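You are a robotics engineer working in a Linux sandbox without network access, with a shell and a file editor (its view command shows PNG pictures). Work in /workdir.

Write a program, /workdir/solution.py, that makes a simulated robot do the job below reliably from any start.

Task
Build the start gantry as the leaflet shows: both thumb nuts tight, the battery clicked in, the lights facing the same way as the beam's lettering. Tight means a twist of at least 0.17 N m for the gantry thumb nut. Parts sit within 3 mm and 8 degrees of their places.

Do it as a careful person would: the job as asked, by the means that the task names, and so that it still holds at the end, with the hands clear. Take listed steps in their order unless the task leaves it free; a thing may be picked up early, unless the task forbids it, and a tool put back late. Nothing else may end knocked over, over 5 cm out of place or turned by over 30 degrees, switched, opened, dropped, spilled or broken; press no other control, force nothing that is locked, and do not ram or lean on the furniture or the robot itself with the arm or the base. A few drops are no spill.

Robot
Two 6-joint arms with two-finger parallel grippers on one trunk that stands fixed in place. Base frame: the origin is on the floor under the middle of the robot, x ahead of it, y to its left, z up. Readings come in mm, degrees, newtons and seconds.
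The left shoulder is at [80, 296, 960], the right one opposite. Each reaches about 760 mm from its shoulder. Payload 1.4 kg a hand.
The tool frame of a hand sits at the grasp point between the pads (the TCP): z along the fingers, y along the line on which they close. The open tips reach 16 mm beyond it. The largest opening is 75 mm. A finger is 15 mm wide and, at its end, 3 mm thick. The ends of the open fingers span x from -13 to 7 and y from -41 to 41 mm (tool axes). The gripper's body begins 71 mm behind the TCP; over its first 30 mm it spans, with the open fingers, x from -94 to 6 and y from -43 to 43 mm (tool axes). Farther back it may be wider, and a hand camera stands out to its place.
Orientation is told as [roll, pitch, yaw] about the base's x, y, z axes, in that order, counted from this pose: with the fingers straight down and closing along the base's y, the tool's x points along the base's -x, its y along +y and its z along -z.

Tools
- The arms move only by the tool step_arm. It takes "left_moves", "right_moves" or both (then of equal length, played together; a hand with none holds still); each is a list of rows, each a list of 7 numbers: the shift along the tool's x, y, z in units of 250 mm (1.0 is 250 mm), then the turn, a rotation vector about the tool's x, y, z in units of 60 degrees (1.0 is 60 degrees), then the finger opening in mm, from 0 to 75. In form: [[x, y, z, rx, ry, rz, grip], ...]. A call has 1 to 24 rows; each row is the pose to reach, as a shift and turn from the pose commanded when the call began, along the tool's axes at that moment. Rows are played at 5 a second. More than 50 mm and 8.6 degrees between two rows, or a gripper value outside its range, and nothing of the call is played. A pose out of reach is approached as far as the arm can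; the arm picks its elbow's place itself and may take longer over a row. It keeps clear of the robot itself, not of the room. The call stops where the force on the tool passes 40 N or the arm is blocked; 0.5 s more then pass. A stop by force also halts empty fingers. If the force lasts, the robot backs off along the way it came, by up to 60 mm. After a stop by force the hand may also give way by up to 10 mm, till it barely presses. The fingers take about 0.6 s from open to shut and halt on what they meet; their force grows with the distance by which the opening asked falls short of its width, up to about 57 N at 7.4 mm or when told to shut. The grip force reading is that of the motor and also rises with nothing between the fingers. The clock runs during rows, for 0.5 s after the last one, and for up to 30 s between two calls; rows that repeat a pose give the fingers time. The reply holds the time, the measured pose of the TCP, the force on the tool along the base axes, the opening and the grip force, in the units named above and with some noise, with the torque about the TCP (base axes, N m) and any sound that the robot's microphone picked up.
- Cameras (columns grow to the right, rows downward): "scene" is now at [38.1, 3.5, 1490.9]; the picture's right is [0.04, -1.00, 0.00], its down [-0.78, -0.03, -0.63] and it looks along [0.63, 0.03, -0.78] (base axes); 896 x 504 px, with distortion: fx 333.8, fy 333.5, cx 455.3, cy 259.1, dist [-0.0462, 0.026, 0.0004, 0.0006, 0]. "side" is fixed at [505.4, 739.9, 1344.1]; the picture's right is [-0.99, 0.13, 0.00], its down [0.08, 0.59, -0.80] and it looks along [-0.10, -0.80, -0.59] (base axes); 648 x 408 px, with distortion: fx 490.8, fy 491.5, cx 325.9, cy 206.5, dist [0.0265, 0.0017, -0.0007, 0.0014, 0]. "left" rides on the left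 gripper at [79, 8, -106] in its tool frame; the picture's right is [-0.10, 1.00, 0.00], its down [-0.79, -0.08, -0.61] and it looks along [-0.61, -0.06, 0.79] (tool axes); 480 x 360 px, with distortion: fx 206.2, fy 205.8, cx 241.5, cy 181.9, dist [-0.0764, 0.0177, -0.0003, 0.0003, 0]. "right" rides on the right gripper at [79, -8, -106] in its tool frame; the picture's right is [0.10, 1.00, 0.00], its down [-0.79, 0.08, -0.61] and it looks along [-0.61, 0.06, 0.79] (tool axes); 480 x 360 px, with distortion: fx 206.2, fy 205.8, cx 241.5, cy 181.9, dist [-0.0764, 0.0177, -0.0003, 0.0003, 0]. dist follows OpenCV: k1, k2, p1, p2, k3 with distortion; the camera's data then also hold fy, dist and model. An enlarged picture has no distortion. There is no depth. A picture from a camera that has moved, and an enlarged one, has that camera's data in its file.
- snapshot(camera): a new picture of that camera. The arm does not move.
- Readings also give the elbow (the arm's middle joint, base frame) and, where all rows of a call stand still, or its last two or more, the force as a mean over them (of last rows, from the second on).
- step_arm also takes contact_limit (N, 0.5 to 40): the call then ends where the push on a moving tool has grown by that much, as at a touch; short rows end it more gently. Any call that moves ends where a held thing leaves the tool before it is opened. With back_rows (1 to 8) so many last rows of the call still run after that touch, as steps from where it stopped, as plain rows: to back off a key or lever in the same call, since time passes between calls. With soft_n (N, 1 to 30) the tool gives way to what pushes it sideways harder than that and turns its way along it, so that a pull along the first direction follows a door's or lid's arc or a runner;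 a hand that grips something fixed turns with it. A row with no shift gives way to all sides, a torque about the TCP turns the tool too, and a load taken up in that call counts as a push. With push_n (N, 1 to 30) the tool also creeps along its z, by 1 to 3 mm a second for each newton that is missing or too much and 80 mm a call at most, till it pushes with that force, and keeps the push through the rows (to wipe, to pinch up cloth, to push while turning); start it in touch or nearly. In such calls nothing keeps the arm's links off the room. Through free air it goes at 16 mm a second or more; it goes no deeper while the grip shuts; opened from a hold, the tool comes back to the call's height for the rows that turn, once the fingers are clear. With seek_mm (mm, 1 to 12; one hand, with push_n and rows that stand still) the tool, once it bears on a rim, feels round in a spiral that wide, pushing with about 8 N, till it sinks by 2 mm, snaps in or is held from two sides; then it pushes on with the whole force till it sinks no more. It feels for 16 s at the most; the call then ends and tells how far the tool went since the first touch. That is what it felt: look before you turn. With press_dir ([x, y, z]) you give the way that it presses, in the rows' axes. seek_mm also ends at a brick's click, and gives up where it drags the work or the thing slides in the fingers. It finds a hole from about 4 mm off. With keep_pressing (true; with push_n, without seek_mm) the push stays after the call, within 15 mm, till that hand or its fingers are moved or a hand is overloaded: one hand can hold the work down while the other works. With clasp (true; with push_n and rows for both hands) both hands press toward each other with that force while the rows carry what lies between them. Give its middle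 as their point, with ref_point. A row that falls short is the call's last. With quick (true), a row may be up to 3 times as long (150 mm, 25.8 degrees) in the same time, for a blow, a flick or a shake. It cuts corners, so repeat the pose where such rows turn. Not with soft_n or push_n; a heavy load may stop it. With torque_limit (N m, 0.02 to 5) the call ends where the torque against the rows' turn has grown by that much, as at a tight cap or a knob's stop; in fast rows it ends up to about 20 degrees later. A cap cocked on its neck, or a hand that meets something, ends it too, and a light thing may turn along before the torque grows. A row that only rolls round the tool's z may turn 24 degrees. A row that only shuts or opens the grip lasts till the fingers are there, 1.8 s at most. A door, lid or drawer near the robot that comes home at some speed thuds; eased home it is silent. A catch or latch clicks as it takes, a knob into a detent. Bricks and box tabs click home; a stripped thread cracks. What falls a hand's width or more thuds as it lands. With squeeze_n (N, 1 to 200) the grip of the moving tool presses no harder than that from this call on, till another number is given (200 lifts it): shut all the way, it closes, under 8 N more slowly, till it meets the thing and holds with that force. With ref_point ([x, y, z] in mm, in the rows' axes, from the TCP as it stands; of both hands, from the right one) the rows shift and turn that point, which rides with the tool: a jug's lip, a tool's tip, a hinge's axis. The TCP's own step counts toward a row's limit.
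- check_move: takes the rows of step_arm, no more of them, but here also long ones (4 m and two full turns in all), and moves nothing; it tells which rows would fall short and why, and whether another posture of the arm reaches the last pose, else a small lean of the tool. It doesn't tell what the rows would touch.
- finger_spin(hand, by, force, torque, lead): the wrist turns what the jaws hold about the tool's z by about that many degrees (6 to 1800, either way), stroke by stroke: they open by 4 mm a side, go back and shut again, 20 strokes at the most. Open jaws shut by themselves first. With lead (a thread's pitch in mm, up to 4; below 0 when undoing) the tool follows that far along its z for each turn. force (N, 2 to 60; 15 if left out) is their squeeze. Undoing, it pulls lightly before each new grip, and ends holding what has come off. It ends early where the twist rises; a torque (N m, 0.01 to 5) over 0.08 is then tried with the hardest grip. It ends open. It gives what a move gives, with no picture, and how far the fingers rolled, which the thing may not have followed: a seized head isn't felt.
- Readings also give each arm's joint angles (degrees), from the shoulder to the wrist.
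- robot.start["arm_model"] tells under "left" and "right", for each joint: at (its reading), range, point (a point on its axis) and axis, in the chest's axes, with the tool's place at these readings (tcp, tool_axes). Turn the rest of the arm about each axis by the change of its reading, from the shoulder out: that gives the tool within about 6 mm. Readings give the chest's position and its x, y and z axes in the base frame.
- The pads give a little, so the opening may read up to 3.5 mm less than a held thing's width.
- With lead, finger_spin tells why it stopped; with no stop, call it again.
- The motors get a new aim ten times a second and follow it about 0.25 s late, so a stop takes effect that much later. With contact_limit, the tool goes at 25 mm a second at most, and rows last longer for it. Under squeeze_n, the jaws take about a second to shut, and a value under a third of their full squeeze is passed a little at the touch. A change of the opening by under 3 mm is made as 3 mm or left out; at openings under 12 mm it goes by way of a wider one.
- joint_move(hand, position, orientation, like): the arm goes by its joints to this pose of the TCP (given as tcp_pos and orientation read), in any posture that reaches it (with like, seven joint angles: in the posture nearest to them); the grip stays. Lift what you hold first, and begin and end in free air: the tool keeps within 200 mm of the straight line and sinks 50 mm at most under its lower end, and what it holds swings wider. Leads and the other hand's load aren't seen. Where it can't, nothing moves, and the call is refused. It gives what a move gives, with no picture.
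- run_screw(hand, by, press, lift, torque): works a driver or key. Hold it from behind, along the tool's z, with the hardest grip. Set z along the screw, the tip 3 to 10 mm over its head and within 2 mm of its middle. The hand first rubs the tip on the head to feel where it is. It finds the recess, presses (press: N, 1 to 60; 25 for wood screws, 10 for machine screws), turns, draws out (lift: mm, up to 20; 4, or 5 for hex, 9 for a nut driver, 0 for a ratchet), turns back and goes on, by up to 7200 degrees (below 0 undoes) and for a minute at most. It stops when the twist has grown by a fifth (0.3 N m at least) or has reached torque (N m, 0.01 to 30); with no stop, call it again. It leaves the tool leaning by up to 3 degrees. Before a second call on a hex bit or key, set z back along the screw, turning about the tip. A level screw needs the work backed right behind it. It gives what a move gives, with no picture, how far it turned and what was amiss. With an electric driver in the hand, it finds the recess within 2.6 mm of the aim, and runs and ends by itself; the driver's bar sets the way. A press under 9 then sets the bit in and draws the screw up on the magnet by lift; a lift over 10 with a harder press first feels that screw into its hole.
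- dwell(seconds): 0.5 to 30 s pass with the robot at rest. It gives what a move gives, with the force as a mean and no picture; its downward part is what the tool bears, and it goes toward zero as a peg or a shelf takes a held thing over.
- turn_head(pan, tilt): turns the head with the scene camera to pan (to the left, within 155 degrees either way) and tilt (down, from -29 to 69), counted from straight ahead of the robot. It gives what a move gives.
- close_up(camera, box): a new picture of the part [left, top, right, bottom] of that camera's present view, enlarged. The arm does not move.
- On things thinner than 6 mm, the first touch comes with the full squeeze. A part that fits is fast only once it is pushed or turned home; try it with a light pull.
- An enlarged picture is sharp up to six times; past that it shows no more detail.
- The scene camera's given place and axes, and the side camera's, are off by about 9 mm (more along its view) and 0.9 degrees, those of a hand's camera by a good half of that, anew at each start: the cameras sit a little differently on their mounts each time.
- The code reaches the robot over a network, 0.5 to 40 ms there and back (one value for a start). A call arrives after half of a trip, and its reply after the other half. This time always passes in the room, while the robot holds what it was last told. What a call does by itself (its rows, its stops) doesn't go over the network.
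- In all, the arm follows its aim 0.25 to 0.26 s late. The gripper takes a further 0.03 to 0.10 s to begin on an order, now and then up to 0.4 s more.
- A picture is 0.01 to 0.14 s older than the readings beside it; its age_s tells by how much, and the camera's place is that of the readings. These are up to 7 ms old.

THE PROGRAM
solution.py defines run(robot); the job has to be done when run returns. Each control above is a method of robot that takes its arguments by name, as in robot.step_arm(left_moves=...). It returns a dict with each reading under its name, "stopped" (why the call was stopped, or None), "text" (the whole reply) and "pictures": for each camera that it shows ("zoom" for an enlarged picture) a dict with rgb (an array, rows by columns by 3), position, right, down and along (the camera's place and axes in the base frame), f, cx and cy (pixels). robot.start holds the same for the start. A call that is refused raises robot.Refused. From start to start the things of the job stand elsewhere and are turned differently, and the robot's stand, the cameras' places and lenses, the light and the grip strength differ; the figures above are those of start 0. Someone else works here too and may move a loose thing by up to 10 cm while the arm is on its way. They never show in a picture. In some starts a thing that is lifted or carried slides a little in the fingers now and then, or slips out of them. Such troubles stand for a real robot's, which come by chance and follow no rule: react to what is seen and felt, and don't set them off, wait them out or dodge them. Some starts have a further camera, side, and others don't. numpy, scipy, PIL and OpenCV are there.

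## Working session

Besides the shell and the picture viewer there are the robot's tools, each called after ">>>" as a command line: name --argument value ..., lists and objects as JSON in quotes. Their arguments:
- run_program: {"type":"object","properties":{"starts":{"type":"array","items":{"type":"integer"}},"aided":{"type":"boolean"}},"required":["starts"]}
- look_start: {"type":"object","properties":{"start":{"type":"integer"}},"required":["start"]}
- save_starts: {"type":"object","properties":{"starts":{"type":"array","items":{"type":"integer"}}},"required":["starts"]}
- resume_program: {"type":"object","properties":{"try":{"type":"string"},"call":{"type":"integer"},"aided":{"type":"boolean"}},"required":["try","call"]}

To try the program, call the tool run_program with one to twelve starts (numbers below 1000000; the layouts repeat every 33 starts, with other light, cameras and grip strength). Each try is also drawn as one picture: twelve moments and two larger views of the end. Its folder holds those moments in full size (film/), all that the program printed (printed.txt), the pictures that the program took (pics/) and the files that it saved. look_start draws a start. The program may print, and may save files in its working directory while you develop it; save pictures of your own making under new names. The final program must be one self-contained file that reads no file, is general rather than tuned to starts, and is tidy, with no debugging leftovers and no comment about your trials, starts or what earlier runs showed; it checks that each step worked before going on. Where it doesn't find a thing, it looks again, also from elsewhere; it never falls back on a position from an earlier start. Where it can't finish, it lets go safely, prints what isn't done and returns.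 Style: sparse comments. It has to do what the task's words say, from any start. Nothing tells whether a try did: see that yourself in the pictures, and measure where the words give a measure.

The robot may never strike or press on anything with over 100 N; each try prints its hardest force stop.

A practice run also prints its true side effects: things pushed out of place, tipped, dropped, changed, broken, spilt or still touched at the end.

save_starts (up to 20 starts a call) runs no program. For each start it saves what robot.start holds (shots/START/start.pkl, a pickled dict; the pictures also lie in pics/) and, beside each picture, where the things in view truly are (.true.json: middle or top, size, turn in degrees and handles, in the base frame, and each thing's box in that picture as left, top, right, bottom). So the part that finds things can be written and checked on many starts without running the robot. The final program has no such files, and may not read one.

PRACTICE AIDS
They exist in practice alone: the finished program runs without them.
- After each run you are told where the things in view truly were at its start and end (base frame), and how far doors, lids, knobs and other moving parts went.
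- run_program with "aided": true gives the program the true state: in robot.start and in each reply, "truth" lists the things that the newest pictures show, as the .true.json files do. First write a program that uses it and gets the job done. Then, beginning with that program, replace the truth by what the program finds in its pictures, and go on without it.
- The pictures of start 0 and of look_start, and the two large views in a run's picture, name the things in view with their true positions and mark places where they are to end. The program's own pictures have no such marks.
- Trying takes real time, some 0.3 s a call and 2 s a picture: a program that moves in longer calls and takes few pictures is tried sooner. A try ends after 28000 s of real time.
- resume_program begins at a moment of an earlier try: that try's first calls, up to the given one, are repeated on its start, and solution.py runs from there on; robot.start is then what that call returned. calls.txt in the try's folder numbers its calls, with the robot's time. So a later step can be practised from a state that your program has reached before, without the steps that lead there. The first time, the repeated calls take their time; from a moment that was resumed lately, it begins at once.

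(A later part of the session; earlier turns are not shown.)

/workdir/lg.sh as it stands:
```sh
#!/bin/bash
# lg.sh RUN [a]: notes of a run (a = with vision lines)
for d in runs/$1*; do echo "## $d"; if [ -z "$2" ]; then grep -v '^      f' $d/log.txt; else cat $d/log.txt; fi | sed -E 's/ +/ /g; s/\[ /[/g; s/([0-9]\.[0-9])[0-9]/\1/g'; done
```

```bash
        hovers = arm.solve(np.array([raised(backed_off(tool, back), up) for back, up in ((85, 10), (40, 45), (60, 0), (40, 0))]))
        self.travel(hand, next((q for q in hovers if room(q) > 2 and world.clearance(q[None], width)[0] > 8), hovers[-1]), width)
        if name in self.loose() and not self.recognise(hand, name):
            raise Changed(f'the {name} does not lie as expected')
        self.review(self.eyes.picture(hand + ' camera'))
        if name not in self.loose():
            self.look(hand, 'base')
        for back in (24, 0):
            tool = self.pose(name) @ G
            if name not in self.eyes.known or np.isinf(self.world(hand, name).cost(tool[None], width, 10, slack=1)[0]):
                raise Changed(f'the {name} is not free to be taken so')
            arm.line(*([backed_off(tool, 40), backed_off(tool, back)] if back else [raised(tool, 1.5)]))
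            if self.look(hand, name, 0.55) is False:
                raise Trouble(f'the {name} is no longer there')
            if back:
                arm.settle(backed_off(self.pose(name) @ G, back), across=2.5, up=3, tilt=3, yaw=3, tries=2)
        arm.settle(self.pose(name) @ G, across=1.2, up=1.0, tilt=2.5, yaw=3, tries=4)

    def shut(self, hand, name, width, squeeze=FIRM):
        arm = self.arms[hand]
        arm.fingers(0, squeeze_n=squeeze)
        if abs(arm.width - width) > 1.5 or arm.reply[hand + '_finger_force'] < min(0.7 * squeeze, 30):
            arm.fingers(0)
        self.note(f'width {arm.width} of {width} force {arm.reply[hand + "_finger_force"]}') if squeeze == FIRM else 0  #D
        if not width - 4.5 < arm.width < width + 2.5:
            arm.fingers(width + OPENING)
            self.belief.loosen(name, variance((4, 4, 0), (0, 0, 5)))
            raise Trouble(f'the fingers did not shut on the {name}')

    def pick(self, name, move):
        hand, grasps, belief = move.hand, self.grasps[name], self.belief
        arm, G, width = self.arms[hand], grasps.poses[move.grasp], grasps.widths[move.grasp]
        belief.relabel(name, move.twin)
        self.park(OTHER[hand])
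        self.approach(hand, name, G, width + OPENING)
        self.shut(hand, name, width)
        belief.hand_over(name, hand)
        belief.loosen(name, variance((0.7, 3, 0.7), (3, 1.5, 4)), G[:3, 3])
        square = np.cross(belief.local[name][:3, :3] @ G[:3, 1], EY)
        centre = apply(belief.local[name], G[:3, 3])
        squared = tf(centre * (1, 0, 1), turn(square)) @ tf(-centre) @ belief.local[name]
        M = lever(centre - squared[:3, 3])
        belief.observe(hand, name, squared, M.T @ np.linalg.inv(variance((1e3, 0.3, 1e3), (0.6, 1e3, 0.6))) @ M)

    def check_hold(self, hand, name):
        """Measures the thing in the fingers, where it may have slid."""
        arm, about = self.arms[hand], inv(self.belief.local[name])[:3, 3]
        for shift, angle, least in ((0.5, 1, 0.62), (5, 12, 0.52)):
            self.belief.loosen(name, variance((shift, 0.05, shift), (0.1, angle, 0.1)), about)
            if arm.width > 8 and self.look(hand, name, least) is not False:
                return
        if arm.width < 8:
            self.belief.hand_over(name, None)
            self.eyes.known.remove(name)
        raise Trouble(f'the {name} has slipped')

    def withdraw(self, hand):
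        """Backs the open hand out along its fingers, or upward where that is freer."""
        arm, world = self.arms[hand], self.world(hand)
        options = []
        for back, up in ((40, 0), (30, 20), (25, 0), (0, 35), (0, 20), (12, 0)):
            q = arm.solve(np.array([raised(backed_off(arm.pose, back * k), up * k) for k in (0.3, 0.6, 1)]))
            if room(q).min() > -1:
                options.append((min(world.clearance(q, arm.width).min(), 3) - 0.1 * len(options), back, up))
        if options:
            _, back, up = max(options)
            arm.line(raised(backed_off(arm.pose, back), up), speed=12)

    def release(self, hand, name, parent):
        arm, width = self.arms[hand], self.arms[hand].width
        arm.fingers(width + 5)
        self.belief.hand_over(name, parent)
        arm.fingers(width + OPENING)
        self.withdraw(hand)

    def fitness(self, hand, name, poses, rise=30):
        """What it costs to bring the held thing to each of these poses, and to let go of it there."""
        tools = poses @ inv(self.belief.local[name])
        world = World(self.eyes, hand, self.layout(), PARKED[OTHER[hand]])
        return world.cost(tools, self.arms[hand].width + OPENING, rise, slack=2.5)

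    def put_down(self, name, hand, T=None):
        """Puts the held thing down in that pose, or where it can."""
        arm, thing = self.arms[hand], self.things[name]
        options = [(T @ thing.twins, [0] * len(thing.twins))] if T is not None else []
        for poses, extra in itertools.chain(options, [(None, None)]):
            if poses is None:
                poses, extra = (np.concatenate(a) for a in zip(*self.rests(name, self.layout())))
            costs = self.fitness(hand, name, poses) + extra
            if np.isfinite(costs.min()):
                T = poses[costs.argmin()]
                break
        else:
            raise Trouble(f'no place was found to put the {name} down')

        def tool(height):
            return raised(T, height) @ inv(self.belief.local[name])

        self.travel(hand, arm.path([tool(28)])[0])
        self.check_hold(hand, name)
        self.look(hand, 'base', 0.68)
        self.review(self.eyes.picture(hand + ' camera'))
        if self.elbow_room(name, T[None], self.layout(), False)[0] < 5 or np.isinf(self.fitness(hand, name, T[None])[0]):
            raise Changed(f'the place for the {name} is no longer free')
        arm.line(tool(7), speed=8)
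        arm.settle(tool(6), across=5, up=2.5, tilt=1.5, yaw=6, tries=3)
        point = apply(self.belief.local[name], thing.shape.centre)
        for _ in range(3):
            height = self.eyes.corners(name)[:, 2].min() - TABLE
            if arm.sink(np.clip(height + 4, 8, 12), point) < 3 or self.eyes.corners(name)[:, 2].min() - TABLE < -2:
                break
        arm.relax()
        self.note(f'put down at height {self.eyes.corners(name)[:, 2].min() - TABLE:.1f} off {gap(self.pose(name), T) / SC}')  #D
        self.release(hand, name, None)
        self.eyes.lay_as_is(name)
        self.recognise(hand, name)

    def recover(self):
        """Gets both hands clear after a mishap; what is still held stays in the hand."""
        for hand, arm in self.arms.items():
            name = self.held(hand)
            arm.relax()
            if name and arm.width < 8:
                self.belief.hand_over(name, None)
                self.eyes.known.remove(name)
            if not self.held(hand):
                if arm.grip == 0:
                    arm.fingers(arm.width + OPENING)
                if self.world(hand).clearance(arm.q[None], arm.width)[0] < 10:
                    self.withdraw(hand)
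        self.belief.loosen('base', variance((3, 3, 0), (0, 0, 1)))

    def note(self, text):  #D
        print(f'{self.robot.t:5.0f} {text}')  #D
E
python3 - <<'E'
p='/workdir/src/e_arm.py';s=open(p).read()
s=s.replace('''class Stopped(Trouble):''','''class Changed(Trouble):
    """Things are not as they were planned for."""


class Stopped(Trouble):''')
open(p,'w').write(s)
p='/workdir/src/f_eyes.py';s=open(p).read()
old=s[s.index("    def identify(self"):s.index("    def examine(self")]
new='''    def identify(self, view, name, point, span, believed=None):
        """The best fit of a thing that rests on the table near a point; its usual and its believed pose count more."""
        thing = self.things[name]
        blockers = self.blockers(view, name, point, thing.shape.reach + span)
        starts = guesses(view, thing.shape, thing.rests, thing.spine.mean(0), point, span, blockers, min(8, 2 * len(thing.rests)))
        tried = [self.examine(view, name, T, span, blockers) for T in starts + [believed] * (believed is not None)]

        def merit(f):
            usual = f.pose[2, :3] @ thing.rests[0][0][2] > 0.9
            return f.score + (usual + (believed is not None and f is tried[-1])) * (4 + 0.05 * f.length)

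        best = max(tried, key=merit)
        self.trace([view], name, best, blockers, tried)  #D
        return best

'''
s=s.replace(old,new);open(p,'w').write(s)
E
cat > src/i_build.py <<'E'


# ---------------------------------------------------------------- building

# A part's parent, the poses that fill its place there, how high above them it begins to enter, and by which points.
Seat = collections.namedtuple('Seat', 'parent poses entry tips')
NUT_SEAT, THREAD_TOP, THREAD_PITCH, NUT_WIDTH = PLATE + TOWER + BEAM, 149.0, 1.0, 25.2
NUT_GRASP = tf((0, 0, 19.5), ry(math.pi))
RODS = (-ROD_X, ROD_X)
CARRY_HEIGHTS = (14, 28, 42, 58)


def all_seats():
    """The seats in the leaflet's order."""
    def at(xs, z, twins=spins(1)):
        return np.vstack([tf((x, 0, z)) @ twins for x in xs])

    middle = np.zeros((1, 3))
    seats = {'tower ' + n: Seat('base', at(RODS, PLATE, spins(4)), ROD_TOP - PLATE, middle) for n in '12'}
    seats['beam'] = Seat('base', at([0], PLATE + TOWER, spins(2)), ROD_TOP - PLATE - TOWER, np.outer(RODS, EX))
    seats.update({'nut ' + n: Seat('base', at(RODS, THREAD_TOP, spins(24)), ROD_TOP - THREAD_TOP, middle) for n in '12'})
    seats['battery'] = Seat('beam', at([BATTERY_X], BEAM, spins(2)), 7.0, middle)
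    for colour in ('red', 'green', 'yellow'):
        seats[colour + ' light'] = Seat('beam', at([LIGHT_X[colour]], BEAM - PEG), PEG, middle)
    seats['flag'] = Seat('beam', at([FLAG_X], BEAM - PEG), PEG, middle)
    return seats


def rod_thing():
    shape = Shape(1e3, 1e3)
    shape.prism(ring(3, 8), 0, ROD_TOP, ANY)
    return Thing(shape.done(), ANY, (0, 0, 0), 1, [], [(1, (-3, -2, 100), (3, 2, 158), [(0, 0, 140)])], spins(24))


def stretch(sites):
    """How far the farther rod stands from the shoulder on its side."""
    rods = sites[:, None, :2, 3] + sites[:, None, :2, 0] * np.array(RODS)[:, None]
    return np.linalg.norm(rods[..., None, :] - [shoulder(hand)[:2] for hand in SIDE], axis=-1).min(2).max(1)


class Builder(Hands):
    """Builds the gantry step by step."""

    def __init__(self, robot):
        super().__init__(robot)
        self.seats, self.fitted, self.site = all_seats(), [], None

    def persist(self, step, *args):
        """Repeats a step after mishaps and changes, till it works or they have been too many."""
        patience, shaken = 12.0, False
        while True:
            try:
                if shaken:
                    self.recover()
                return step(*args)
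            except Trouble as trouble:
                self.note(f'TROUBLE {trouble}')  #D
                patience, shaken = patience - (0.7 if isinstance(trouble, Changed) else 2), True
                if patience < 0:
                    raise

    def get_ready(self):
        for hand, arm in self.arms.items():
            arm.follow([PARKED[hand]])
        self.eyes.face_table()
        self.eyes.find_table(self.eyes.overview())
        self.survey()
        if 'base' in self.missing():
            raise Trouble('the base was not found')
        for hand in SIDE:
            self.calibrate(hand)
        self.search(self.seats)

    def free_seats(self, name):
        taken = [self.belief.local[other][:3, 3] for other in self.fitted if other[:-1] == name[:-1]]
        return np.array([S for S in self.seats[name].poses if all(np.linalg.norm(S[:3, 3] - p) > 50 for p in taken)])

    # ------------------------------------------------------------ a place to build on

    def sweep(self, site, height):
        """The poses that the base passes on its way to a site."""
        start = self.pose('base')
        return [('base', raised(nudged(start, gap(site, start) * k), height)) for k in np.linspace(0, 1, 5)]

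    def choose_site(self):
        """Where the base should stand for the wrists to turn both nuts; the fewer things in the way, the better."""
        if self.pose('base')[1, 0] < 0:
            self.belief.relabel('base', spins(2)[1])
        start = self.pose('base')
        sites = np.array([start] + [tf((x, y, TABLE), rz(yaw * RAD)) for x in range(340, 451, 10)
                                    for y in range(-70, 71, 10) for yaw in range(75, 106, 5)])
        far = stretch(sites)
        cost = (np.maximum(far - 390, 0) / 15 + 50 * (far > 420) + abs(sites[:, 0, 0]) * 6 + np.maximum(380 - sites[:, 0, 3], 0) / 20
                + np.linalg.norm(sites[:, :2, 3] - start[:2, 3], axis=1) / 100)
        cost[1:] += 2.5 + 100 * (self.elbow_room('base', sites[1:], []) < 8)
        for name, T in self.layout('base'):
            P = (apply(T, self.balls[name][:, :3]) - sites[1:, None, :3, 3]) @ sites[1:, :3, :3]
            spare = (block_distance(P, tf(), np.array([150, 35, 150])) - self.balls[name][:, 3]).min(1)
            cost[1:] += (spare < 18) * (100 if name in SCENERY else 2.5) + 0.5 * np.exp(-spare.clip(0) / 40)
        self.note(f'site {sites[cost.argmin(), :2, 3]} {heading(sites[cost.argmin()]) / RAD:.0f} cost {cost.min():.1f} from {start[:2, 3]}')  #D
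        return sites[cost.argmin()]

    def outlook(self, name):
        """The layout as it will be when this part's turn comes, and the poses that the part then has to reach."""
        poses, names = {'base': self.site}, list(self.seats)
        for earlier in names[:names.index(name)]:
            poses[earlier] = poses[self.seats[earlier].parent] @ self.seats[earlier].poses[-(earlier[-1] == '2')]
        goals = poses[self.seats[name].parent] @ self.seats[name].poses
        if name[-1] in '12':
            poses.pop(name[:-1] + '1', None)
            return list(poses.items()) + self.layout('base', *names[:names.index(name) + 1]), goals
        return list(poses.items()) + self.layout('base', *names[:names.index(name) + 1]), goals

    def route_for(self, name, layout, goals, now=None, keep_off=()):
        return plan(self.worlds(layout), self.things[name], self.grasps[name], self.pose(name), goals,
                    self.seats[name].entry + 20, lambda: self.rests(name, layout + list(keep_off)),
                    now and self.worlds(now))

    def clear_site(self):
        """Moves the parts that lie in the base's way, or that could not be fetched once the gantry stands."""
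        moving = np.linalg.norm(gap(self.site, self.pose('base'))) > 3
        way = self.sweep(self.site, CARRY_HEIGHTS[-1]) + [('base', self.site)] if moving else []
        waiting = [name for name in self.seats if name in self.eyes.known]
        for _ in range(3):
            for name in list(waiting):
                layout, goals = self.outlook(name)
                blocking = way and self.elbow_room(name, self.pose(name)[None], way, False)[0] < 12
                later = None if blocking else self.route_for(name, layout, goals)
                if later and later.cost < 12:
                    waiting.remove(name)
                    continue
                now = self.layout(name)
                move = self.route_for(name, layout + now, goals, now, way)
                if move and (not later or move.cost < later.cost + 2):
                    self.note(f'== staging {name} blocking {blocking} later {later and later.cost} {move.hand} {move.cost:.1f} to {move.stop[:3, 3]}')  #D
                    self.transfer(name, move)
                    waiting.remove(name)
        self.note(f'waiting {waiting}')  #D

    def transfer(self, name, move):
        self.pick(name, move)
        self.lift(move.hand, name)
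        self.put_down(name, move.hand, move.stop)

    def lift(self, hand, name):
        self.arms[hand].line(raised(self.arms[hand].pose, 28), speed=10)
        self.check_hold(hand, name)

    def carry_base(self):
        """Takes the base to the site, with a hand at the top of each rod."""
        start, rod = self.pose('base'), rod_thing()
        height = next((h for h in CARRY_HEIGHTS if all(
            self.elbow_room(name, T[None], self.sweep(self.site, h), False)[0] > 9 for name, T in self.layout('base', 'leaflet'))), CARRY_HEIGHTS[-1])
        grasps, worlds = Grasps(rod), self.worlds(self.layout('base'))
        for hand in SIDE:
            self.park(hand)
        for hand, side in SIDE.items():
            twins = tf((ROD_X * side, 0, 0)) @ rod.twins
            cost = grasps.costs + sum(grasps.table(worlds[hand], T @ twins, height + 5) for T in (start, self.site))
            cost += 3 * np.maximum((start @ twins[:, None] @ grasps.poses)[..., 1, 2] * side, 0)
            if np.isinf(cost.min()):
                raise Trouble(f'the {hand} hand finds no hold on the base')
            twin, grasp = np.unravel_index(cost.argmin(), cost.shape)
            self.approach(hand, 'base', twins[twin] @ grasps.poses[grasp], 22)
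        for hand in SIDE:
            self.shut(hand, 'base', 6)
        start = self.pose('base')
        holds, weight = {hand: inv(start) @ arm.pose for hand, arm in self.arms.items()}, dict.fromkeys(SIDE, 4.0)

        def go(a, b, speed):
            n = math.ceil(max(np.linalg.norm(gap(b, a) * (1, 1, 1, 0, 0, 150)) / speed, 1))
            poses = np.array([nudged(a, gap(b, a) * (k + 1) / n) for k in range(n)])
            play({arm: arm.commands(arm.path(poses @ holds[hand]), weight[hand]) for hand, arm in self.arms.items()})
            sag = {hand: (b @ holds[hand] - arm.pose)[2, 3] for hand, arm in self.arms.items()}
            self.note(f'carry sag {sag} weight {weight} off {gap(self.arms["left"].pose, b @ holds["left"]) / SC}')  #D
            if min(arm.width for arm in self.arms.values()) < 3:
                raise Trouble('the base has slipped')
            return sag

        try:
            here = start
            for k in range(4):
                sag = go(here, raised(start, height + k), 5)
                here = raised(start, height + k)
                if max(sag.values()) < 4:
                    break
                weight = {hand: np.clip(weight[hand] + sag[hand] / 3.5, 0, 10) for hand in SIDE}
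            go(here, raised(self.site, height), 14)
            go(raised(self.site, height), raised(self.site, -3), 4)
        finally:
            self.set_base_down(holds)

    def set_base_down(self, holds):
        for force in (3, 5, 0):
            play({arm: ([arm.read + arm.strain(-force * EZ)] * 3, None) for arm in self.arms.values()})
        poses = [arm.pose @ inv(holds[hand]) for hand, arm in self.arms.items()]
        rods = [apply(T, (ROD_X * side, 0, ROD_TOP)) for T, side in zip(poses, SIDE.values())]
        along = rods[0] - rods[1]
        self.belief.put('base', None, tf(np.r_[np.mean(rods, axis=0)[:2], TABLE], rz(math.atan2(along[1], along[0]))),
                        variance((3, 3, 0.3), (0.2, 0.2, 1.2)))
        for arm in self.arms.values():
            arm.fingers(22)
        for hand in SIDE:
            self.withdraw(hand)
            self.look(hand, 'base')
        self.note(f'base off site {gap(self.pose("base"), self.site) / SC}')  #D

    def make_room(self):
        self.free_hands()
        self.search(self.seats)
        self.site = self.choose_site() if self.site is None else self.site
        self.clear_site()
        if np.linalg.norm(gap(self.site, self.pose('base')) * (1, 1, 1, 0, 0, ROD_X)) > 10:
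            self.search(self.seats)
            if any(self.elbow_room(name, self.pose(name)[None], [('base', self.site)], False)[0] < 6 for name in self.loose()):
                self.site = None
                raise Changed('the place for the base is not clear')
            self.carry_base()

    def free_hands(self, but=None):
        for hand in SIDE:
            if self.held(hand) not in (None, but):
                self.put_down(self.held(hand), hand)

    # ------------------------------------------------------------ fitting the parts

    def mount(self, name):
        """Fetches a part, by way of the table where it needs another grasp, and fits it."""
        seat = self.seats[name]
        self.free_hands(name)
        for _ in range(5):
            hand = self.belief.parent[name] if name in self.eyes.known else None
            if hand in SIDE:
                seats = self.free_seats(name)
                costs = self.fitness(hand, name, self.pose(seat.parent) @ seats, seat.entry + 20)
                if np.isfinite(costs.min()):
                    return self.insert(name, hand, seats[costs.argmin()])
                self.put_down(name, hand)
            self.survey()
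            if name not in self.eyes.known:
                self.search([name])
            if name not in self.eyes.known:
                raise Trouble(f'the {name} was not found')
            move = self.route_for(name, self.layout(name), self.pose(seat.parent) @ self.free_seats(name))
            if move is None:
                raise Trouble(f'no way was found to bring the {name} to its place')
            self.note(f'== {name}: {move.hand} cost {move.cost:.1f} tilt {math.acos(-(self.pose(name) @ move.twin @ self.grasps[name].poses[move.grasp])[2, 2]) / RAD:.0f} stop {None if move.stop is None else move.stop[:3, 3]}')  #D
            self.pick(name, move)
            self.lift(move.hand, name)
            if move.stop is not None:
                self.put_down(name, move.hand, move.stop)
        raise Trouble(f'the {name} was not brought into a fit grasp')

    def offset(self, name, S):
        """How a part lies against a seat, in the parent's axes."""
        return gap(inv(self.pose(self.seats[name].parent)) @ self.pose(name), S)

    def jostle(self):
        self.belief.loosen('base', variance((1, 1, 0.02), (0.02, 0.02, 0.4)))

    def watch(self, camera, name, S):
        """Measures a part and its parent together, close up at the place where they meet."""
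        seat, eyes = self.seats[name], self.eyes
        mouths = apply(raised(self.pose(seat.parent) @ S, seat.entry), seat.tips)
        views = [eyes.picture(camera, np.vstack([eyes.corners(name), mouths]), 8)]
        found = eyes.measure(views, name)
        views.insert(0, eyes.picture(camera, eyes.corners(seat.parent), 6))
        return eyes.measure(views, seat.parent) and found

    def insert(self, name, hand, S):
        arm, seat, belief, camera = self.arms[hand], self.seats[name], self.belief, hand + ' camera'

        def tool(height):
            return raised(self.pose(seat.parent) @ S, height) @ inv(belief.local[name])

        def height():
            return self.offset(name, S)[2]

        self.park(OTHER[hand])
        self.travel(hand, arm.path([tool(seat.entry + 20)])[0])
        self.check_hold(hand, name)
        self.look(hand, seat.parent)
        for attempt in range(6):
            arm.line(tool(seat.entry + 5), speed=8)
            tip = belief.local[name][:3, 3]
            for again in (False, True):
                self.watch(camera, name, S)
                if name == 'beam' or attempt:
                    self.watch(SCENE, name, S)
                arc = jacobian(hand, arm.q, apply(arm.pose, tip))[:3, 1]
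                arm.settle(tf(np.r_[3 * arc[:2] / arc[2], 0]) @ tool(seat.entry + 3), tip, across=0.4, tilt=1.2,
                           yaw=0.4 if name == 'beam' else 1.2)
            self.note(f'aligned {self.offset(name, S) / SC} sd {np.sqrt(np.diag(belief.doubt(seat.parent, name))) / SC}')  #D
            arm.sink(11, tip)
            self.note(f'sunk {self.offset(name, S) / SC}')  #D
            if height() > seat.entry - 3.5:
                arm.wiggle(tip, 1.5, 4)
                self.note(f'wiggled {self.offset(name, S) / SC}')  #D
            self.jostle()
            self.watch(camera, name, S)
            self.note(f'seen {self.offset(name, S) / SC}')  #D
            if height() < seat.entry - 3.5:
                break
        else:
            raise Trouble(f'the {name} did not go in')
        for level in (90, 14, 0):
            if level < height() - 8:
                arm.line(tool(level), speed=8)
                self.note(f'lowered {self.offset(name, S) / SC}')  #D
                self.jostle()
                self.watch(camera, name, S)
        for force in (6, 12, 18, 24, 30) if name == 'battery' else (6,):
            arm.press(force, tip)
            self.note(f'pressed {force} {self.offset(name, S) / SC} {arm.reply[hand + "_contact_force"]}')  #D
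        arm.relax()
        self.jostle()
        self.release(hand, name, seat.parent)
        belief.put(name, seat.parent, S, variance((1, 1, 3), (1, 1, 3)))
        self.watch(camera, name, S)
        self.note(f'seated {self.offset(name, S) / SC}')  #D
        self.fitted.append(name)

    # ------------------------------------------------------------ the nuts

    def stroke(self, hand, name):
        """The joint angles of the longest clockwise stroke round a nut, and the grasp that begins it."""
        N = tf(self.pose(name)[:3, 3])
        angles = np.arange(360, -361, -7.8) * RAD
        tools = np.array([N @ tf(R=rz(a)) @ NUT_GRASP for a in angles])
        path = self.arms[hand].solve(tools)
        good = room(path) > 0.5
        good[good] = self.world(hand, name).clearance(path[good], NUT_WIDTH + OPENING) > -2 if good.any() else []
        runs = [list(run) for ok, run in itertools.groupby(range(len(path)), lambda k: good[k]) if ok]
        run = max(runs, key=len, default=[])
        return tools[run], path[run]

    def screw(self, name):
        hand = max(SIDE, key=lambda hand: len(self.stroke(hand, name)[0]))
        arm, belief, camera = self.arms[hand], self.belief, hand + ' camera'
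        S = tf(np.r_[np.sign(belief.local[name][0, 3]) * ROD_X, 0, NUT_SEAT])
        tools, path = self.stroke(hand, name)
        self.note(f'== screw {name} {hand} stroke {7.8 * len(path)}')  #D
        self.park(OTHER[hand])
        self.approach(hand, name, inv(self.pose(name)) @ tools[min(2, len(tools) - 1)], NUT_WIDTH + OPENING)
        turned = 0
        for _ in range(D('strokes', 14)):
            tools, path = self.stroke(hand, name)
            arm.settle(tools[0], across=1.5, up=1.2, tilt=3, yaw=25, tries=2)
            self.shut(hand, name, NUT_WIDTH, 10)
            before = arm.pose
            commands, way = arm.commands(path[1:], -3)
            try:
                arm.send(commands[:-1], way, torque_limit=0.15)
            except Stopped as e:
                self.note(f'stopped {e}')  #D
            lag = ik(hand, arm.aim) - arm.read
            turned += (heading(before) - heading(arm.pose)) % (2 * math.pi) / RAD
            self.note(f'turned {turned:.0f} off {gap(arm.pose, tools[-1]) / SC} lag {lag / RAD} m {arm.reply[hand + "_moment"]} grip {arm.reply[hand + "_finger_force"]}')  #D
            arm.fingers(NUT_WIDTH + OPENING)
            self.jostle()
            belief.loosen(name, variance((0.1, 0.1, 0.7), (0.2, 0.2, 0)))
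            arm.follow(self.stroke(hand, name)[1][::-1][1:], 48)
            self.watch(camera, name, S)
            self.note(f'   nut {self.offset(name, S)[:3]} base {self.pose("base")[:2, 3]} {heading(self.pose("base")) / RAD:.1f}')  #D
        self.withdraw(hand)

    def build(self):
        self.persist(self.get_ready)
        self.persist(self.make_room)
        for name in self.seats:
            self.persist(self.mount, name)
            if name.startswith('nut'):
                self.persist(self.screw, name)
        for hand in SIDE:
            self.park(hand)
E
cat > exp/e11.py <<'E'
def run(robot):
    r = Log(robot); j = Builder(r); t0 = time.process_time()
    try: j.build()
    except Trouble as e: print('GAVE UP', e)
    except Exception: print(traceback.format_exc()[-600:])
    r.save(); print('cpu', round(time.process_time() - t0))
E
python3 - <<'E'
p='/workdir/exp/devtools.py';s=open(p).read()
s=s.replace("""            r = getattr(s.r, n)(**k); s.add(n, k, r); return r""","""            try: r = getattr(s.r, n)(**k)
            except s.Refused as e:
                s.add(n, k, {'refused': str(e)}); open('log.txt', 'a').write(f'REFUSED {n} {e}\\n'); raise
            s.add(n, k, r)
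            odd = [l for l in r.get('text', '').splitlines() if n != 'close_up' and not l.startswith(('t:', 'left', 'right', 'chest', 'head'))]
            if odd or r.get('stopped'): open('log.txt', 'a').write(f'{s.t:5.0f} [{len(s.log)}] SAYS {r.get("stopped")} {odd} {[k for k in r if "sound" in k]}\\n'[:300].rstrip() + '\\n')
            return r""")
open(p,'w').write(s)
E
python3 build.py exp/e11.py; python3 -m pyflakes solution.py 2>/dev/null | head
```

```text
2365 lines
```

>>> run_program --starts '[7,17,28,9]'

```text
start 7: the program ran to its end; ended at 1351 s after 1017 calls; force stops 0; side effects: gantry battery is still touched; picture: runs/016_start7/film.png
truly, at the start (base frame, mm): gantry base middle [452.0, 15.0, 820.0], turned -88.0 degrees; gantry beam middle [268.0, 172.0, 751.0], turned -90.0 degrees; truss tower middle [418.0, 280.0, 800.0], turned -79.0 degrees; truss tower middle [656.0, 235.0, 800.0], turned -91.0 degrees; red start light middle [475.0, -262.0, 760.0], turned 160.0 degrees; yellow start light middle [536.0, -51.0, 760.0], turned 79.0 degrees; green start light middle [344.0, 2.0, 760.0], turned 6.0 degrees; chequered flag middle [352.0, -37.0, 784.0], turned 175.0 degrees; gantry thumb nut middle [368.0, 163.0, 746.0], turned -70.0 degrees; gantry thumb nut middle [530.0, 136.0, 746.0], turned -145.0 degrees; block battery middle [407.0, 378.0, 749.0], turned 36.0 degrees; start gantry leaflet middle [653.0, -31.0, 883.0], turned -91.0 degrees
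truly, at the end (base frame, mm): gantry base middle [433.0, -5.0, 820.0], turned -90.0 degrees; gantry beam middle [432.0, -5.0, 878.0], turned -90.0 degrees; truss tower middle [432.0, 120.0, 807.0], turned -90.0 degrees; truss tower middle [432.0, -130.0, 807.0], turned -180.0 degrees; red start light middle [475.0, -262.0, 760.0], turned 160.0 degrees; yellow start light middle [536.0, -51.0, 760.0], turned 79.0 degrees; green start light middle [344.0, 2.0, 760.0], turned 6.0 degrees; chequered flag middle [472.0, 334.0, 753.0], turned -180.0 degrees; gantry thumb nut middle [432.0, -130.0, 889.0], turned 58.0 degrees; gantry thumb nut middle [433.0, 120.0, 889.0], turned 144.0 degrees; block battery middle [443.0, 76.0, 914.0], turned 92.0 degrees; start gantry leaflet middle [652.0, -34.0, 883.0], turned -90.0 degrees
truly, parts that move: pedal bin lid turns from 0 (shut) to 94 (open) degrees: -0 at the start, -0 to -0 on the way, -0 at the end
GAVE UP stopped in row 7 (left hand): the arm was blocked; the commanded pose is now the measured one
cpu 61

start 17: the program ran to its end; ended at 416 s after 447 calls; force stops 0; side effects: none; picture: runs/016_start17/film.png
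truly, at the start (base frame, mm): gantry base middle [460.0, 7.0, 820.0], turned -93.0 degrees; gantry beam middle [298.0, -136.0, 751.0], turned 91.0 degrees; truss tower middle [436.0, 299.0, 800.0], turned -64.0 degrees; truss tower middle [596.0, 328.0, 800.0], turned -89.0 degrees; red start light middle [546.0, -274.0, 760.0], turned 125.0 degrees; yellow start light middle [361.0, -64.0, 760.0], turned -35.0 degrees; green start light middle [470.0, -264.0, 760.0], turned 85.0 degrees; chequered flag middle [465.0, -187.0, 784.0], turned 1.0 degrees; gantry thumb nut middle [546.0, 43.0, 746.0], turned 115.0 degrees; gantry thumb nut middle [245.0, 194.0, 746.0], turned 104.0 degrees; block battery middle [357.0, 169.0, 749.0], turned 66.0 degrees; start gantry leaflet middle [665.0, 59.0, 883.0], turned -90.0 degrees
truly, at the end (base frame, mm): gantry base middle [419.0, 8.0, 820.0], turned -97.0 degrees; gantry beam middle [419.0, 7.0, 878.0], turned 83.0 degrees; truss tower middle [433.0, 132.0, 807.0], turned -97.0 degrees; truss tower middle [404.0, -116.0, 807.0], turned 173.0 degrees; red start light middle [546.0, -274.0, 760.0], turned 125.0 degrees; yellow start light middle [526.0, -394.0, 760.0], turned -62.0 degrees; green start light middle [470.0, -264.0, 760.0], turned 85.0 degrees; chequered flag middle [465.0, -187.0, 784.0], turned 1.0 degrees; gantry thumb nut middle [546.0, 43.0, 746.0], turned 115.0 degrees; gantry thumb nut middle [245.0, 194.0, 746.0], turned 104.0 degrees; block battery middle [322.0, 328.0, 749.0], turned 28.0 degrees; start gantry leaflet middle [665.0, 59.0, 883.0], turned -90.0 degrees
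truly, parts that move: pedal bin lid turns from 0 (shut) to 94 (open) degrees: -0 at the start, -0 to -0 on the way, -0 at the end
GAVE UP no way was found to bring the nut 1 to its place
cpu 35

start 28: the program ran to its end; ended at 1381 s after 1308 calls; force stops 1, the hardest at 40 N; side effects: gantry nut is still touched; picture: runs/016_start28/film.png
truly, at the start (base frame, mm): gantry base middle [435.0, 18.0, 820.0], turned -92.0 degrees; gantry beam middle [315.0, 211.0, 751.0], turned 88.0 degrees; truss tower middle [503.0, 273.0, 800.0], turned -63.0 degrees; truss tower middle [584.0, 237.0, 800.0], turned -95.0 degrees; red start light middle [428.0, -432.0, 752.0], turned -82.0 degrees; yellow start light middle [452.0, -194.0, 760.0], turned -23.0 degrees; green start light middle [479.0, -301.0, 752.0], turned 39.0 degrees; chequered flag middle [347.0, -397.0, 784.0], turned -97.0 degrees; gantry thumb nut middle [365.0, 110.0, 746.0], turned -174.0 degrees; gantry thumb nut middle [557.0, 343.0, 746.0], turned 27.0 degrees; block battery middle [427.0, 261.0, 749.0], turned 26.0 degrees; start gantry leaflet middle [581.0, -69.0, 883.0], turned -91.0 degrees
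truly, at the end (base frame, mm): gantry base middle [394.0, 98.0, 820.0], turned -85.0 degrees; gantry beam middle [491.0, -8.0, 750.0], turned -94.0 degrees; truss tower middle [525.0, 206.0, 752.0], turned 97.0 degrees; truss tower middle [367.0, -194.0, 752.0], turned 171.0 degrees; red start light middle [428.0, -432.0, 752.0], turned -82.0 degrees; yellow start light middle [452.0, -194.0, 760.0], turned -23.0 degrees; green start light middle [479.0, -301.0, 752.0], turned 39.0 degrees; chequered flag middle [347.0, -397.0, 784.0], turned -97.0 degrees; gantry thumb nut middle [337.0, 120.0, 746.0], turned -143.0 degrees; gantry thumb nut middle [383.0, 222.0, 896.0], turned 36.0 degrees; block battery middle [427.0, 261.0, 749.0], turned 26.0 degrees; start gantry leaflet middle [582.0, -69.0, 883.0], turned -91.0 degrees
truly, parts that move: pedal bin lid turns from 0 (shut) to 94 (open) degrees: -0 at the start, -0 to -0 on the way, -0 at the end
GAVE UP the nut 1 did not go in
cpu 101

start 9: the program ran to its end; ended at 809 s after 618 calls; force stops 1, the hardest at 40 N; side effects: none; picture: runs/016_start9/film.png
truly, at the start (base frame, mm): gantry base middle [462.0, 33.0, 820.0], turned -86.0 degrees; gantry beam middle [313.0, 112.0, 751.0], turned -63.0 degrees; truss tower middle [420.0, 273.0, 800.0], turned -91.0 degrees; truss tower middle [624.0, 329.0, 800.0], turned -119.0 degrees; red start light middle [379.0, -398.0, 760.0], turned 105.0 degrees; yellow start light middle [332.0, -242.0, 760.0], turned 2.0 degrees; green start light middle [364.0, -183.0, 760.0], turned 69.0 degrees; chequered flag middle [391.0, -260.0, 784.0], turned -20.0 degrees; gantry thumb nut middle [529.0, 233.0, 746.0], turned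 24.0 degrees; gantry thumb nut middle [350.0, 380.0, 746.0], turned -108.0 degrees; block battery middle [433.0, 326.0, 749.0], turned -2.0 degrees; start gantry leaflet middle [663.0, -50.0, 883.0], turned -91.0 degrees
truly, at the end (base frame, mm): gantry base middle [445.0, -2.0, 820.0], turned -91.0 degrees; gantry beam middle [444.0, -3.0, 878.0], turned -91.0 degrees; truss tower middle [446.0, 123.0, 807.0], turned -90.0 degrees; truss tower middle [444.0, -127.0, 807.0], turned -180.0 degrees; red start light middle [379.0, -398.0, 760.0], turned 105.0 degrees; yellow start light middle [332.0, -242.0, 760.0], turned 2.0 degrees; green start light middle [364.0, -183.0, 760.0], turned 69.0 degrees; chequered flag middle [391.0, -260.0, 784.0], turned -20.0 degrees; gantry thumb nut middle [446.0, 123.0, 889.0], turned 113.0 degrees; gantry thumb nut middle [519.0, -195.0, 746.0], turned -120.0 degrees; block battery middle [433.0, 326.0, 749.0], turned -2.0 degrees; start gantry leaflet middle [663.0, -50.0, 883.0], turned -91.0 degrees
truly, parts that move: pedal bin lid turns from 0 (shut) to 94 (open) degrees: -0 at the start, -0 to -0 on the way, -0 at the end
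GAVE UP the nut 2 is no longer there
cpu 54
```

```bash
cd /workdir; ./lg.sh 016_start7 | cut -c1-170 | awk '/== screw nut 2/{q=1} /== battery/{q=0} !q' | grep -v 'width\|lowered\|seen ' | head -120
```

```text
## runs/016_start7
 6 [5] SAYS None ['taken'] []
 49 [46] site [440. 0.] 90 cost 6.2 from [459. 18.3]
 49 [46] == staging flag blocking False later None left 7.3 to [534.1 340. 740. ]
 74 [65] put down at height -2.6 off [-4.4 1.2 -2.4 0.0 1.0 0.1]
 78 [74] waiting []
 105 [96] carry sag {'left': np.float64(5.88073402698969), 'right': np.float64(6.213942151515585)} weight {'left': 4.0, 'right': 4.0} off [-0.5 0.2 -5.9 0.2 0.7 -0.0]
 107 [97] carry sag {'left': np.float64(4.1959227175882), 'right': np.float64(4.75559681980249)} weight {'left': np.float64(5.65163829342563), 'right': np.float64(5.73255
 108 [98] carry sag {'left': np.float64(-2.62143840052113), 'right': np.float64(-2.221128112932547)} weight {'left': np.float64(6.80761621273655), 'right': np.float64(7.1
 110 [99] carry sag {'left': np.float64(-4.52704972606848), 'right': np.float64(-5.25448430092647)} weight {'left': np.float64(6.80761621273655), 'right': np.float64(7.16
 112 [100] carry sag {'left': np.float64(-8.96176021812485), 'right': np.float64(-9.26261365106402)} weight {'left': np.float64(6.80761621273655), 'right': np.float64(7.1
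 122 [109] base off site [-0.6 -0.5 -0.2 -0.1 0.0 -0.1]
 122 [110] == tower 1: left cost 1.2 tilt 30 stop None
 143 [132] aligned [-0.7 0.0 154.5 0.3 -0.0 0.1] sd [0.2 0.1 0.2 0.0 0.1 0.3]
 144 [133] sunk [-0.2 1.0 142.9 1.7 -0.7 0.1]
 153 [145] pressed 6 [0.5 1.5 -0.3 0.2 -0.0 0.1 ] [1.1, 0.0, 5.7]
 158 [151] seated [0.1 0.1 -0.1 0.0 -0.1 0.7]
 158 [152] == tower 2: left cost 1.5 tilt 60 stop None
 183 [176] aligned [-0.5 -0.1 154.2 0.7 -0.2 0.4] sd [1.2 0.8 0.8 0.3 0.1 0.4]
 184 [177] sunk [-0.6 0.3 152.8 0.8 -0.3 0.3]
 189 [178] wiggled [-0.4 0.6 152.2 0.8 -0.4 0.3]
 196 [194] aligned [-0.4 0.3 155.0 -0.0 -0.1 -0.4] sd [0.4 0.2 0.5 0.1 0.1 0.2]
 198 [195] sunk [-0.0 0.4 146.5 0.5 -0.6 -0.5]
 207 [207] pressed 6 [2.0 0.5 -1.0 0.2 -0.3 0.0] [-1.1, -0.8, 5.7]
 212 [213] seated [0.3 -0.0 0.0 0.0 0.0 -0.3]
 212 [214] == beam: left cost 3.7 tilt 15 stop None
 249 [253] aligned [0.0 0.0 35.0 -0.6 0.0 -0. ] sd [0.4 0.4 0.3 0.1 0.1 0.1]
 250 [254] sunk [0.5 0.2 24.8 0.1 -0.7 0.0]
 254 [260] pressed 6 [0.0 0.2 2.6 0.6 -0.6 -0.1] [0.4, 0.1, 1.6]
 259 [266] seated [0.1 0.2 -0.4 0.4 0.2 -0.1]
 259 [267] flag seems gone in scene camera
 259 [271] == nut 1: left cost 3.0 tilt 0 stop None
 283 [296] aligned [-0.4 -0.1 14.0 0.1 -0.0 -0.3] sd [0.2 0.2 0.3 0.2 0.2 0.5]
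 285 [297] sunk [-0.0 0.7 7.5 0.9 -0.4 -0.3]
 290 [298] wiggled [-0.9 2.5 -1.4 2.1 -0.5 -0.3]
 291 [301] pressed 6 [-1.8 -0.0 -2.1 2.1 -0.2 -0.7] [-2.5, 1.1, 4.9]
 296 [307] seated [-0.1 0.6 0.0 -0.6 1.2 -0.3 ]
 296 [307] == screw nut 1 left stroke 234.0
 322 [323] turned 211 off [1.7 2.2 -1.9 -0.0 -0.0 0.8] lag [0.1 -0.8 1.3 -0.3 -0.6 1.5] m [-0.0, -0.0, 0.1] grip 8.2
 330 [328] nut [0.0 0.6 6.6] base [436.5 -3.6] 90.7
 344 [333] turned 435 off [2.6 3.8 -0.1 0.1 -0.3 0.8] lag [-0.0 -0.6 1.3 -0.4 -0.9 1.3] m [-0.1, -0.0, 0.1] grip 13.4
 353 [338] nut [0.0 0.7 5.8] base [436.3 -3.7] 90.6
 364 [341] turned 660 off [2.0 3.3 -1. -0.0 -0.1 0.9] lag [-0.0 -0.8 1.3 -0.4 -0.7 1.4] m [-0.0, -0.0, 0.1] grip 10.0
 373 [346] nut [-0.0 0.7 5.7] base [436.2 -4.4] 90.5
 384 [349] turned 885 off [1.8 3.9 -1.8 0.3 -0.1 1.0] lag [0.0 -0.9 1.3 -0.3 -1.1 1.6] m [-0.0, -0.0, 0.1] grip 12.3
 393 [354] nut [-0. 0.7 5.2] base [436.4 -3.9] 90.5
 405 [358] turned 1110 off [2.2 4.1 -1.9 0.1 -0.1 0.8] lag [-0.1 -0.9 1.2 -0.2 -0.8 1.2] m [-0.0, -0.0, 0.1] grip 11.9
 414 [363] nut [0. 0.7 4.6] base [436.3 -3.8] 90.4
 426 [367] turned 1335 off [2.0 3.4 -1.9 0.0 -0.2 0.8] lag [-0.0 -0.9 1.1 -0.0 -0.8 1.3] m [-0.0, -0.1, 0.1] grip 12.5
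 435 [372] nut [-0.2 0.3 3.3] base [435.2 -3.7] 90.5
 445 [375] turned 1560 off [2. 3.9 -1.3 0.1 -0.0 0.7] lag [-0.0 -1.0 1.4 -0.4 -0.8 1.2] m [0.0, 0.0, 0.1] grip 9.6
 453 [380] nut [-0.1 0.1 2.7] base [434.8 -3.3] 90.5
 467 [384] turned 1786 off [2.4 3.7 -1.2 -0.0 -0.5 0.8 ] lag [-0.0 -0.8 0.9 0.2 -0.9 1.3] m [-0.0, -0.0, 0.0] grip 13.3
 475 [389] nut [-0.2 0.1 2.3] base [434.9 -3.4 ] 90.5
 488 [393] turned 2011 off [1.8 4.1 -1.9 -0.0 -0.3 0.8] lag [-0.1 -0.8 0.8 0.1 -0.8 1.3] m [-0.0, 0.0, 0.1] grip 12.7
 496 [398] nut [-0.2 0.1 1.5 ] base [434.8 -3.1] 90.4
 509 [401] turned 2236 off [0.8 2.6 -3.0 0.1 0.2 0.8] lag [0.1 -1.4 1.6 -0.5 -0.6 1.5] m [-0.0, -0.0, 0.1] grip 8.3
 518 [406] nut [-0.2 0.1 1.1] base [434.5 -3.7] 90.4
 530 [409] turned 2462 off [-7.5 -4.3 -3.4 -1.1 1.6 0.0] lag [0.7 -0.9 1.0 -1.0 1.2 1.3] m [-0.0, -0.0, 0.1] grip 13.3
 539 [414] nut [-0.3 0.0 1.1] base [434.4 -3.6] 90.3
 551 [417] turned 2689 off [-5.8 -2.3 -3.7 -0.9 1.3 0.0] lag [0.5 -1.0 1. -0.7 0.8 1.1] m [-0.0, -0.0, 0.1] grip 8.5
 560 [422] nut [-0.3 0.1 1.1 ] base [434.7 -3.1] 90.3
 576 [427] turned 2914 off [-5.0 -1.9 -3.6 -0.7 1.0 0.2] lag [0.5 -1. 0.9 -0.5 0.5 1.3] m [0.0, -0.0, 0.1] grip 10.1
 585 [432] nut [-0.3 0.1 1.1] base [434.8 -3.1] 90.4
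 589 [436] SAYS stopped in row 3 (left hand): the torque grew by the amount asked; the commanded pose is now the measured one ['stopped in row 3 (left hand): the torque g
 590 [437] stopped stopped in row 3 (left hand): the torque grew by the amount asked; the commanded pose is now the measured one
 590 [437] turned 2920 off [0.6 1.8 0.8 -0.2 0.6 -139.6] lag [-0.0 -0.0 0.0 -0.1 0.0 0.1] m [-0.0, -0.0, 0.0] grip 12.2
 608 [444] nut [-0.3 0.1 1.2] base [434.6 -3.1] 90.3
 610 [446] == nut 2: left cost 7.8 tilt 0 stop [320. -100. 739.5]
 640 [469] put down at height 0.6 off [-3.6 3.4 0.8 0.7 0.6 0.1]
 644 [474] == nut 2: right cost 2.7 tilt 0 stop None
 674 [500] aligned [0.1 -0.1 12.9 0.2 -0.2 0.5] sd [0.3 0.2 0.3 0.2 0.2 0.5]
 676 [501] sunk [-0.2 0.6 6.7 1.0 0.1 0.5]
 681 [502] wiggled [0.8 2.4 -2.1 2.2 0.2 0.4]
 682 [505] pressed 6 [1.6 -0.1 -2.6 2.0 -0.0 0.8] [-1.4, -0.5, 4.7]
 687 [511] seated [0.1 0.2 -1.1 0.1 -0.5 0.5]
 1008 [648] == battery: left cost 6.1 tilt 0 stop [340. 343. 748.5]
 1036 [669] put down at height -0.9 off [-6.6 0.6 -0.5 -0.3 1.5 0.3]
 1040 [674] == battery: left cost 2.5 tilt 15 stop None
 1077 [707] aligned [0.4 0.5 10.3 -2.4 -0.5 -1.2] sd [2.0 1.0 0.4 0.1 0.7 0.5]
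 1078 [708] sunk [0.7 1.3 6.3 -2.3 -0.5 -1.1]
 1083 [709] wiggled [0.8 1.4 5.7 -2.2 0.2 -1.5]
 1095 [729] aligned [0.5 0.5 9.5 0.3 -0.3 -0.1] sd [0.4 0.7 0.6 0.2 0.3 0.3]
 1096 [730] sunk [1.4 1.9 6.5 0.7 -0.6 0.0]
 1101 [731] wiggled [1.2 1.6 5.9 0.7 0.0 -0.3]
 1102 [734] pressed 6 [6.6 -9.7 2.7 -1.6 0.5 -1.3] [-1.3, -1.5, 7.3]
 1104 [735] pressed 12 [6.3 -10.6 0.6 -2. 1.0 -1.5] [0.4, -1.1, 12.2]
 1106 [736] pressed 18 [4.7 -12.7 -3.9 -2.5 1.7 -1.8] [-2.6, 0.8, 17.4]
 1108 [737] SAYS stopped in row 7 (left hand): the arm was blocked; the commanded pose is now the measured one ['stops so far: 1', 'stopped in row 7 (left hand): the arm 
 1109 [738] SAYS None ['stops so far: 1'] []
 1109 [738] TROUBLE stopped in row 7 (left hand): the arm was blocked; the commanded pose is now the measured one
 1110 [739] SAYS None ['stops so far: 1'] []
 1111 [740] SAYS None ['stops so far: 1'] []
 1112 [741] SAYS None ['stops so far: 1'] []
 1114 [744] SAYS None ['stops so far: 1'] []
 1116 [747] SAYS None ['stops so far: 1'] []
 1117 [748] SAYS None ['stops so far: 1'] []
 1118 [749] SAYS None ['stops so far: 1'] []
 1119 [750] SAYS None ['stops so far: 1'] []
 1120 [751] SAYS None ['stops so far: 1'] []
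 1121 [752] SAYS None ['stops so far: 1'] []
 1122 [755] SAYS None ['stops so far: 1'] []
 1123 [756] SAYS None ['stops so far: 1'] []
 1124 [757] SAYS None ['stops so far: 1'] []
 1124 [757] aligned [0.0 1.2 8.9 -0.7 -0.5 0.0] sd [2.2 1.2 0.7 0.2 0.7 0.4 ]
 1125 [758] SAYS None ['stops so far: 1'] []
 1125 [758] sunk [-0.1 0.2 4.3 -0.9 -0.2 0.0]
 1130 [759] SAYS None ['stops so far: 1'] []
 1130 [759] wiggled [-0.0 -0.0 3.8 -1.0 0.2 -0.3]
 1131 [762] SAYS None ['stops so far: 1'] []
 1131 [762] pressed 6 [2.9 -5.6 2.2 -1.6 0.3 -0.5 ] [0.9, -1.4, 4.5]
 1132 [763] SAYS None ['stops so far: 1'] []
 1132 [763] pressed 12 [2.1 -6.7 0.2 -2.0 0.9 -0.7] [2.5, -2.2, 10.8]
 1134 [764] SAYS None ['stops so far: 1'] []
 1134 [764] pressed 18 [0.9 -8.4 -2.5 -2.4 1.9 -1.2] [0.4, 0.2, 16.4]
 1137 [765] SAYS stopped in row 7 (left hand): the arm was blocked; the commanded pose is now the measured one ['stops so far: 2', 'stopped in row 7 (left hand): the arm 
 1137 [766] SAYS None ['stops so far: 2'] []
 1137 [766] TROUBLE stopped in row 7 (left hand): the arm was blocked; the commanded pose is now the measured one
 1138 [767] SAYS None ['stops so far: 2'] []
 1139 [768] SAYS None ['stops so far: 2'] []
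```

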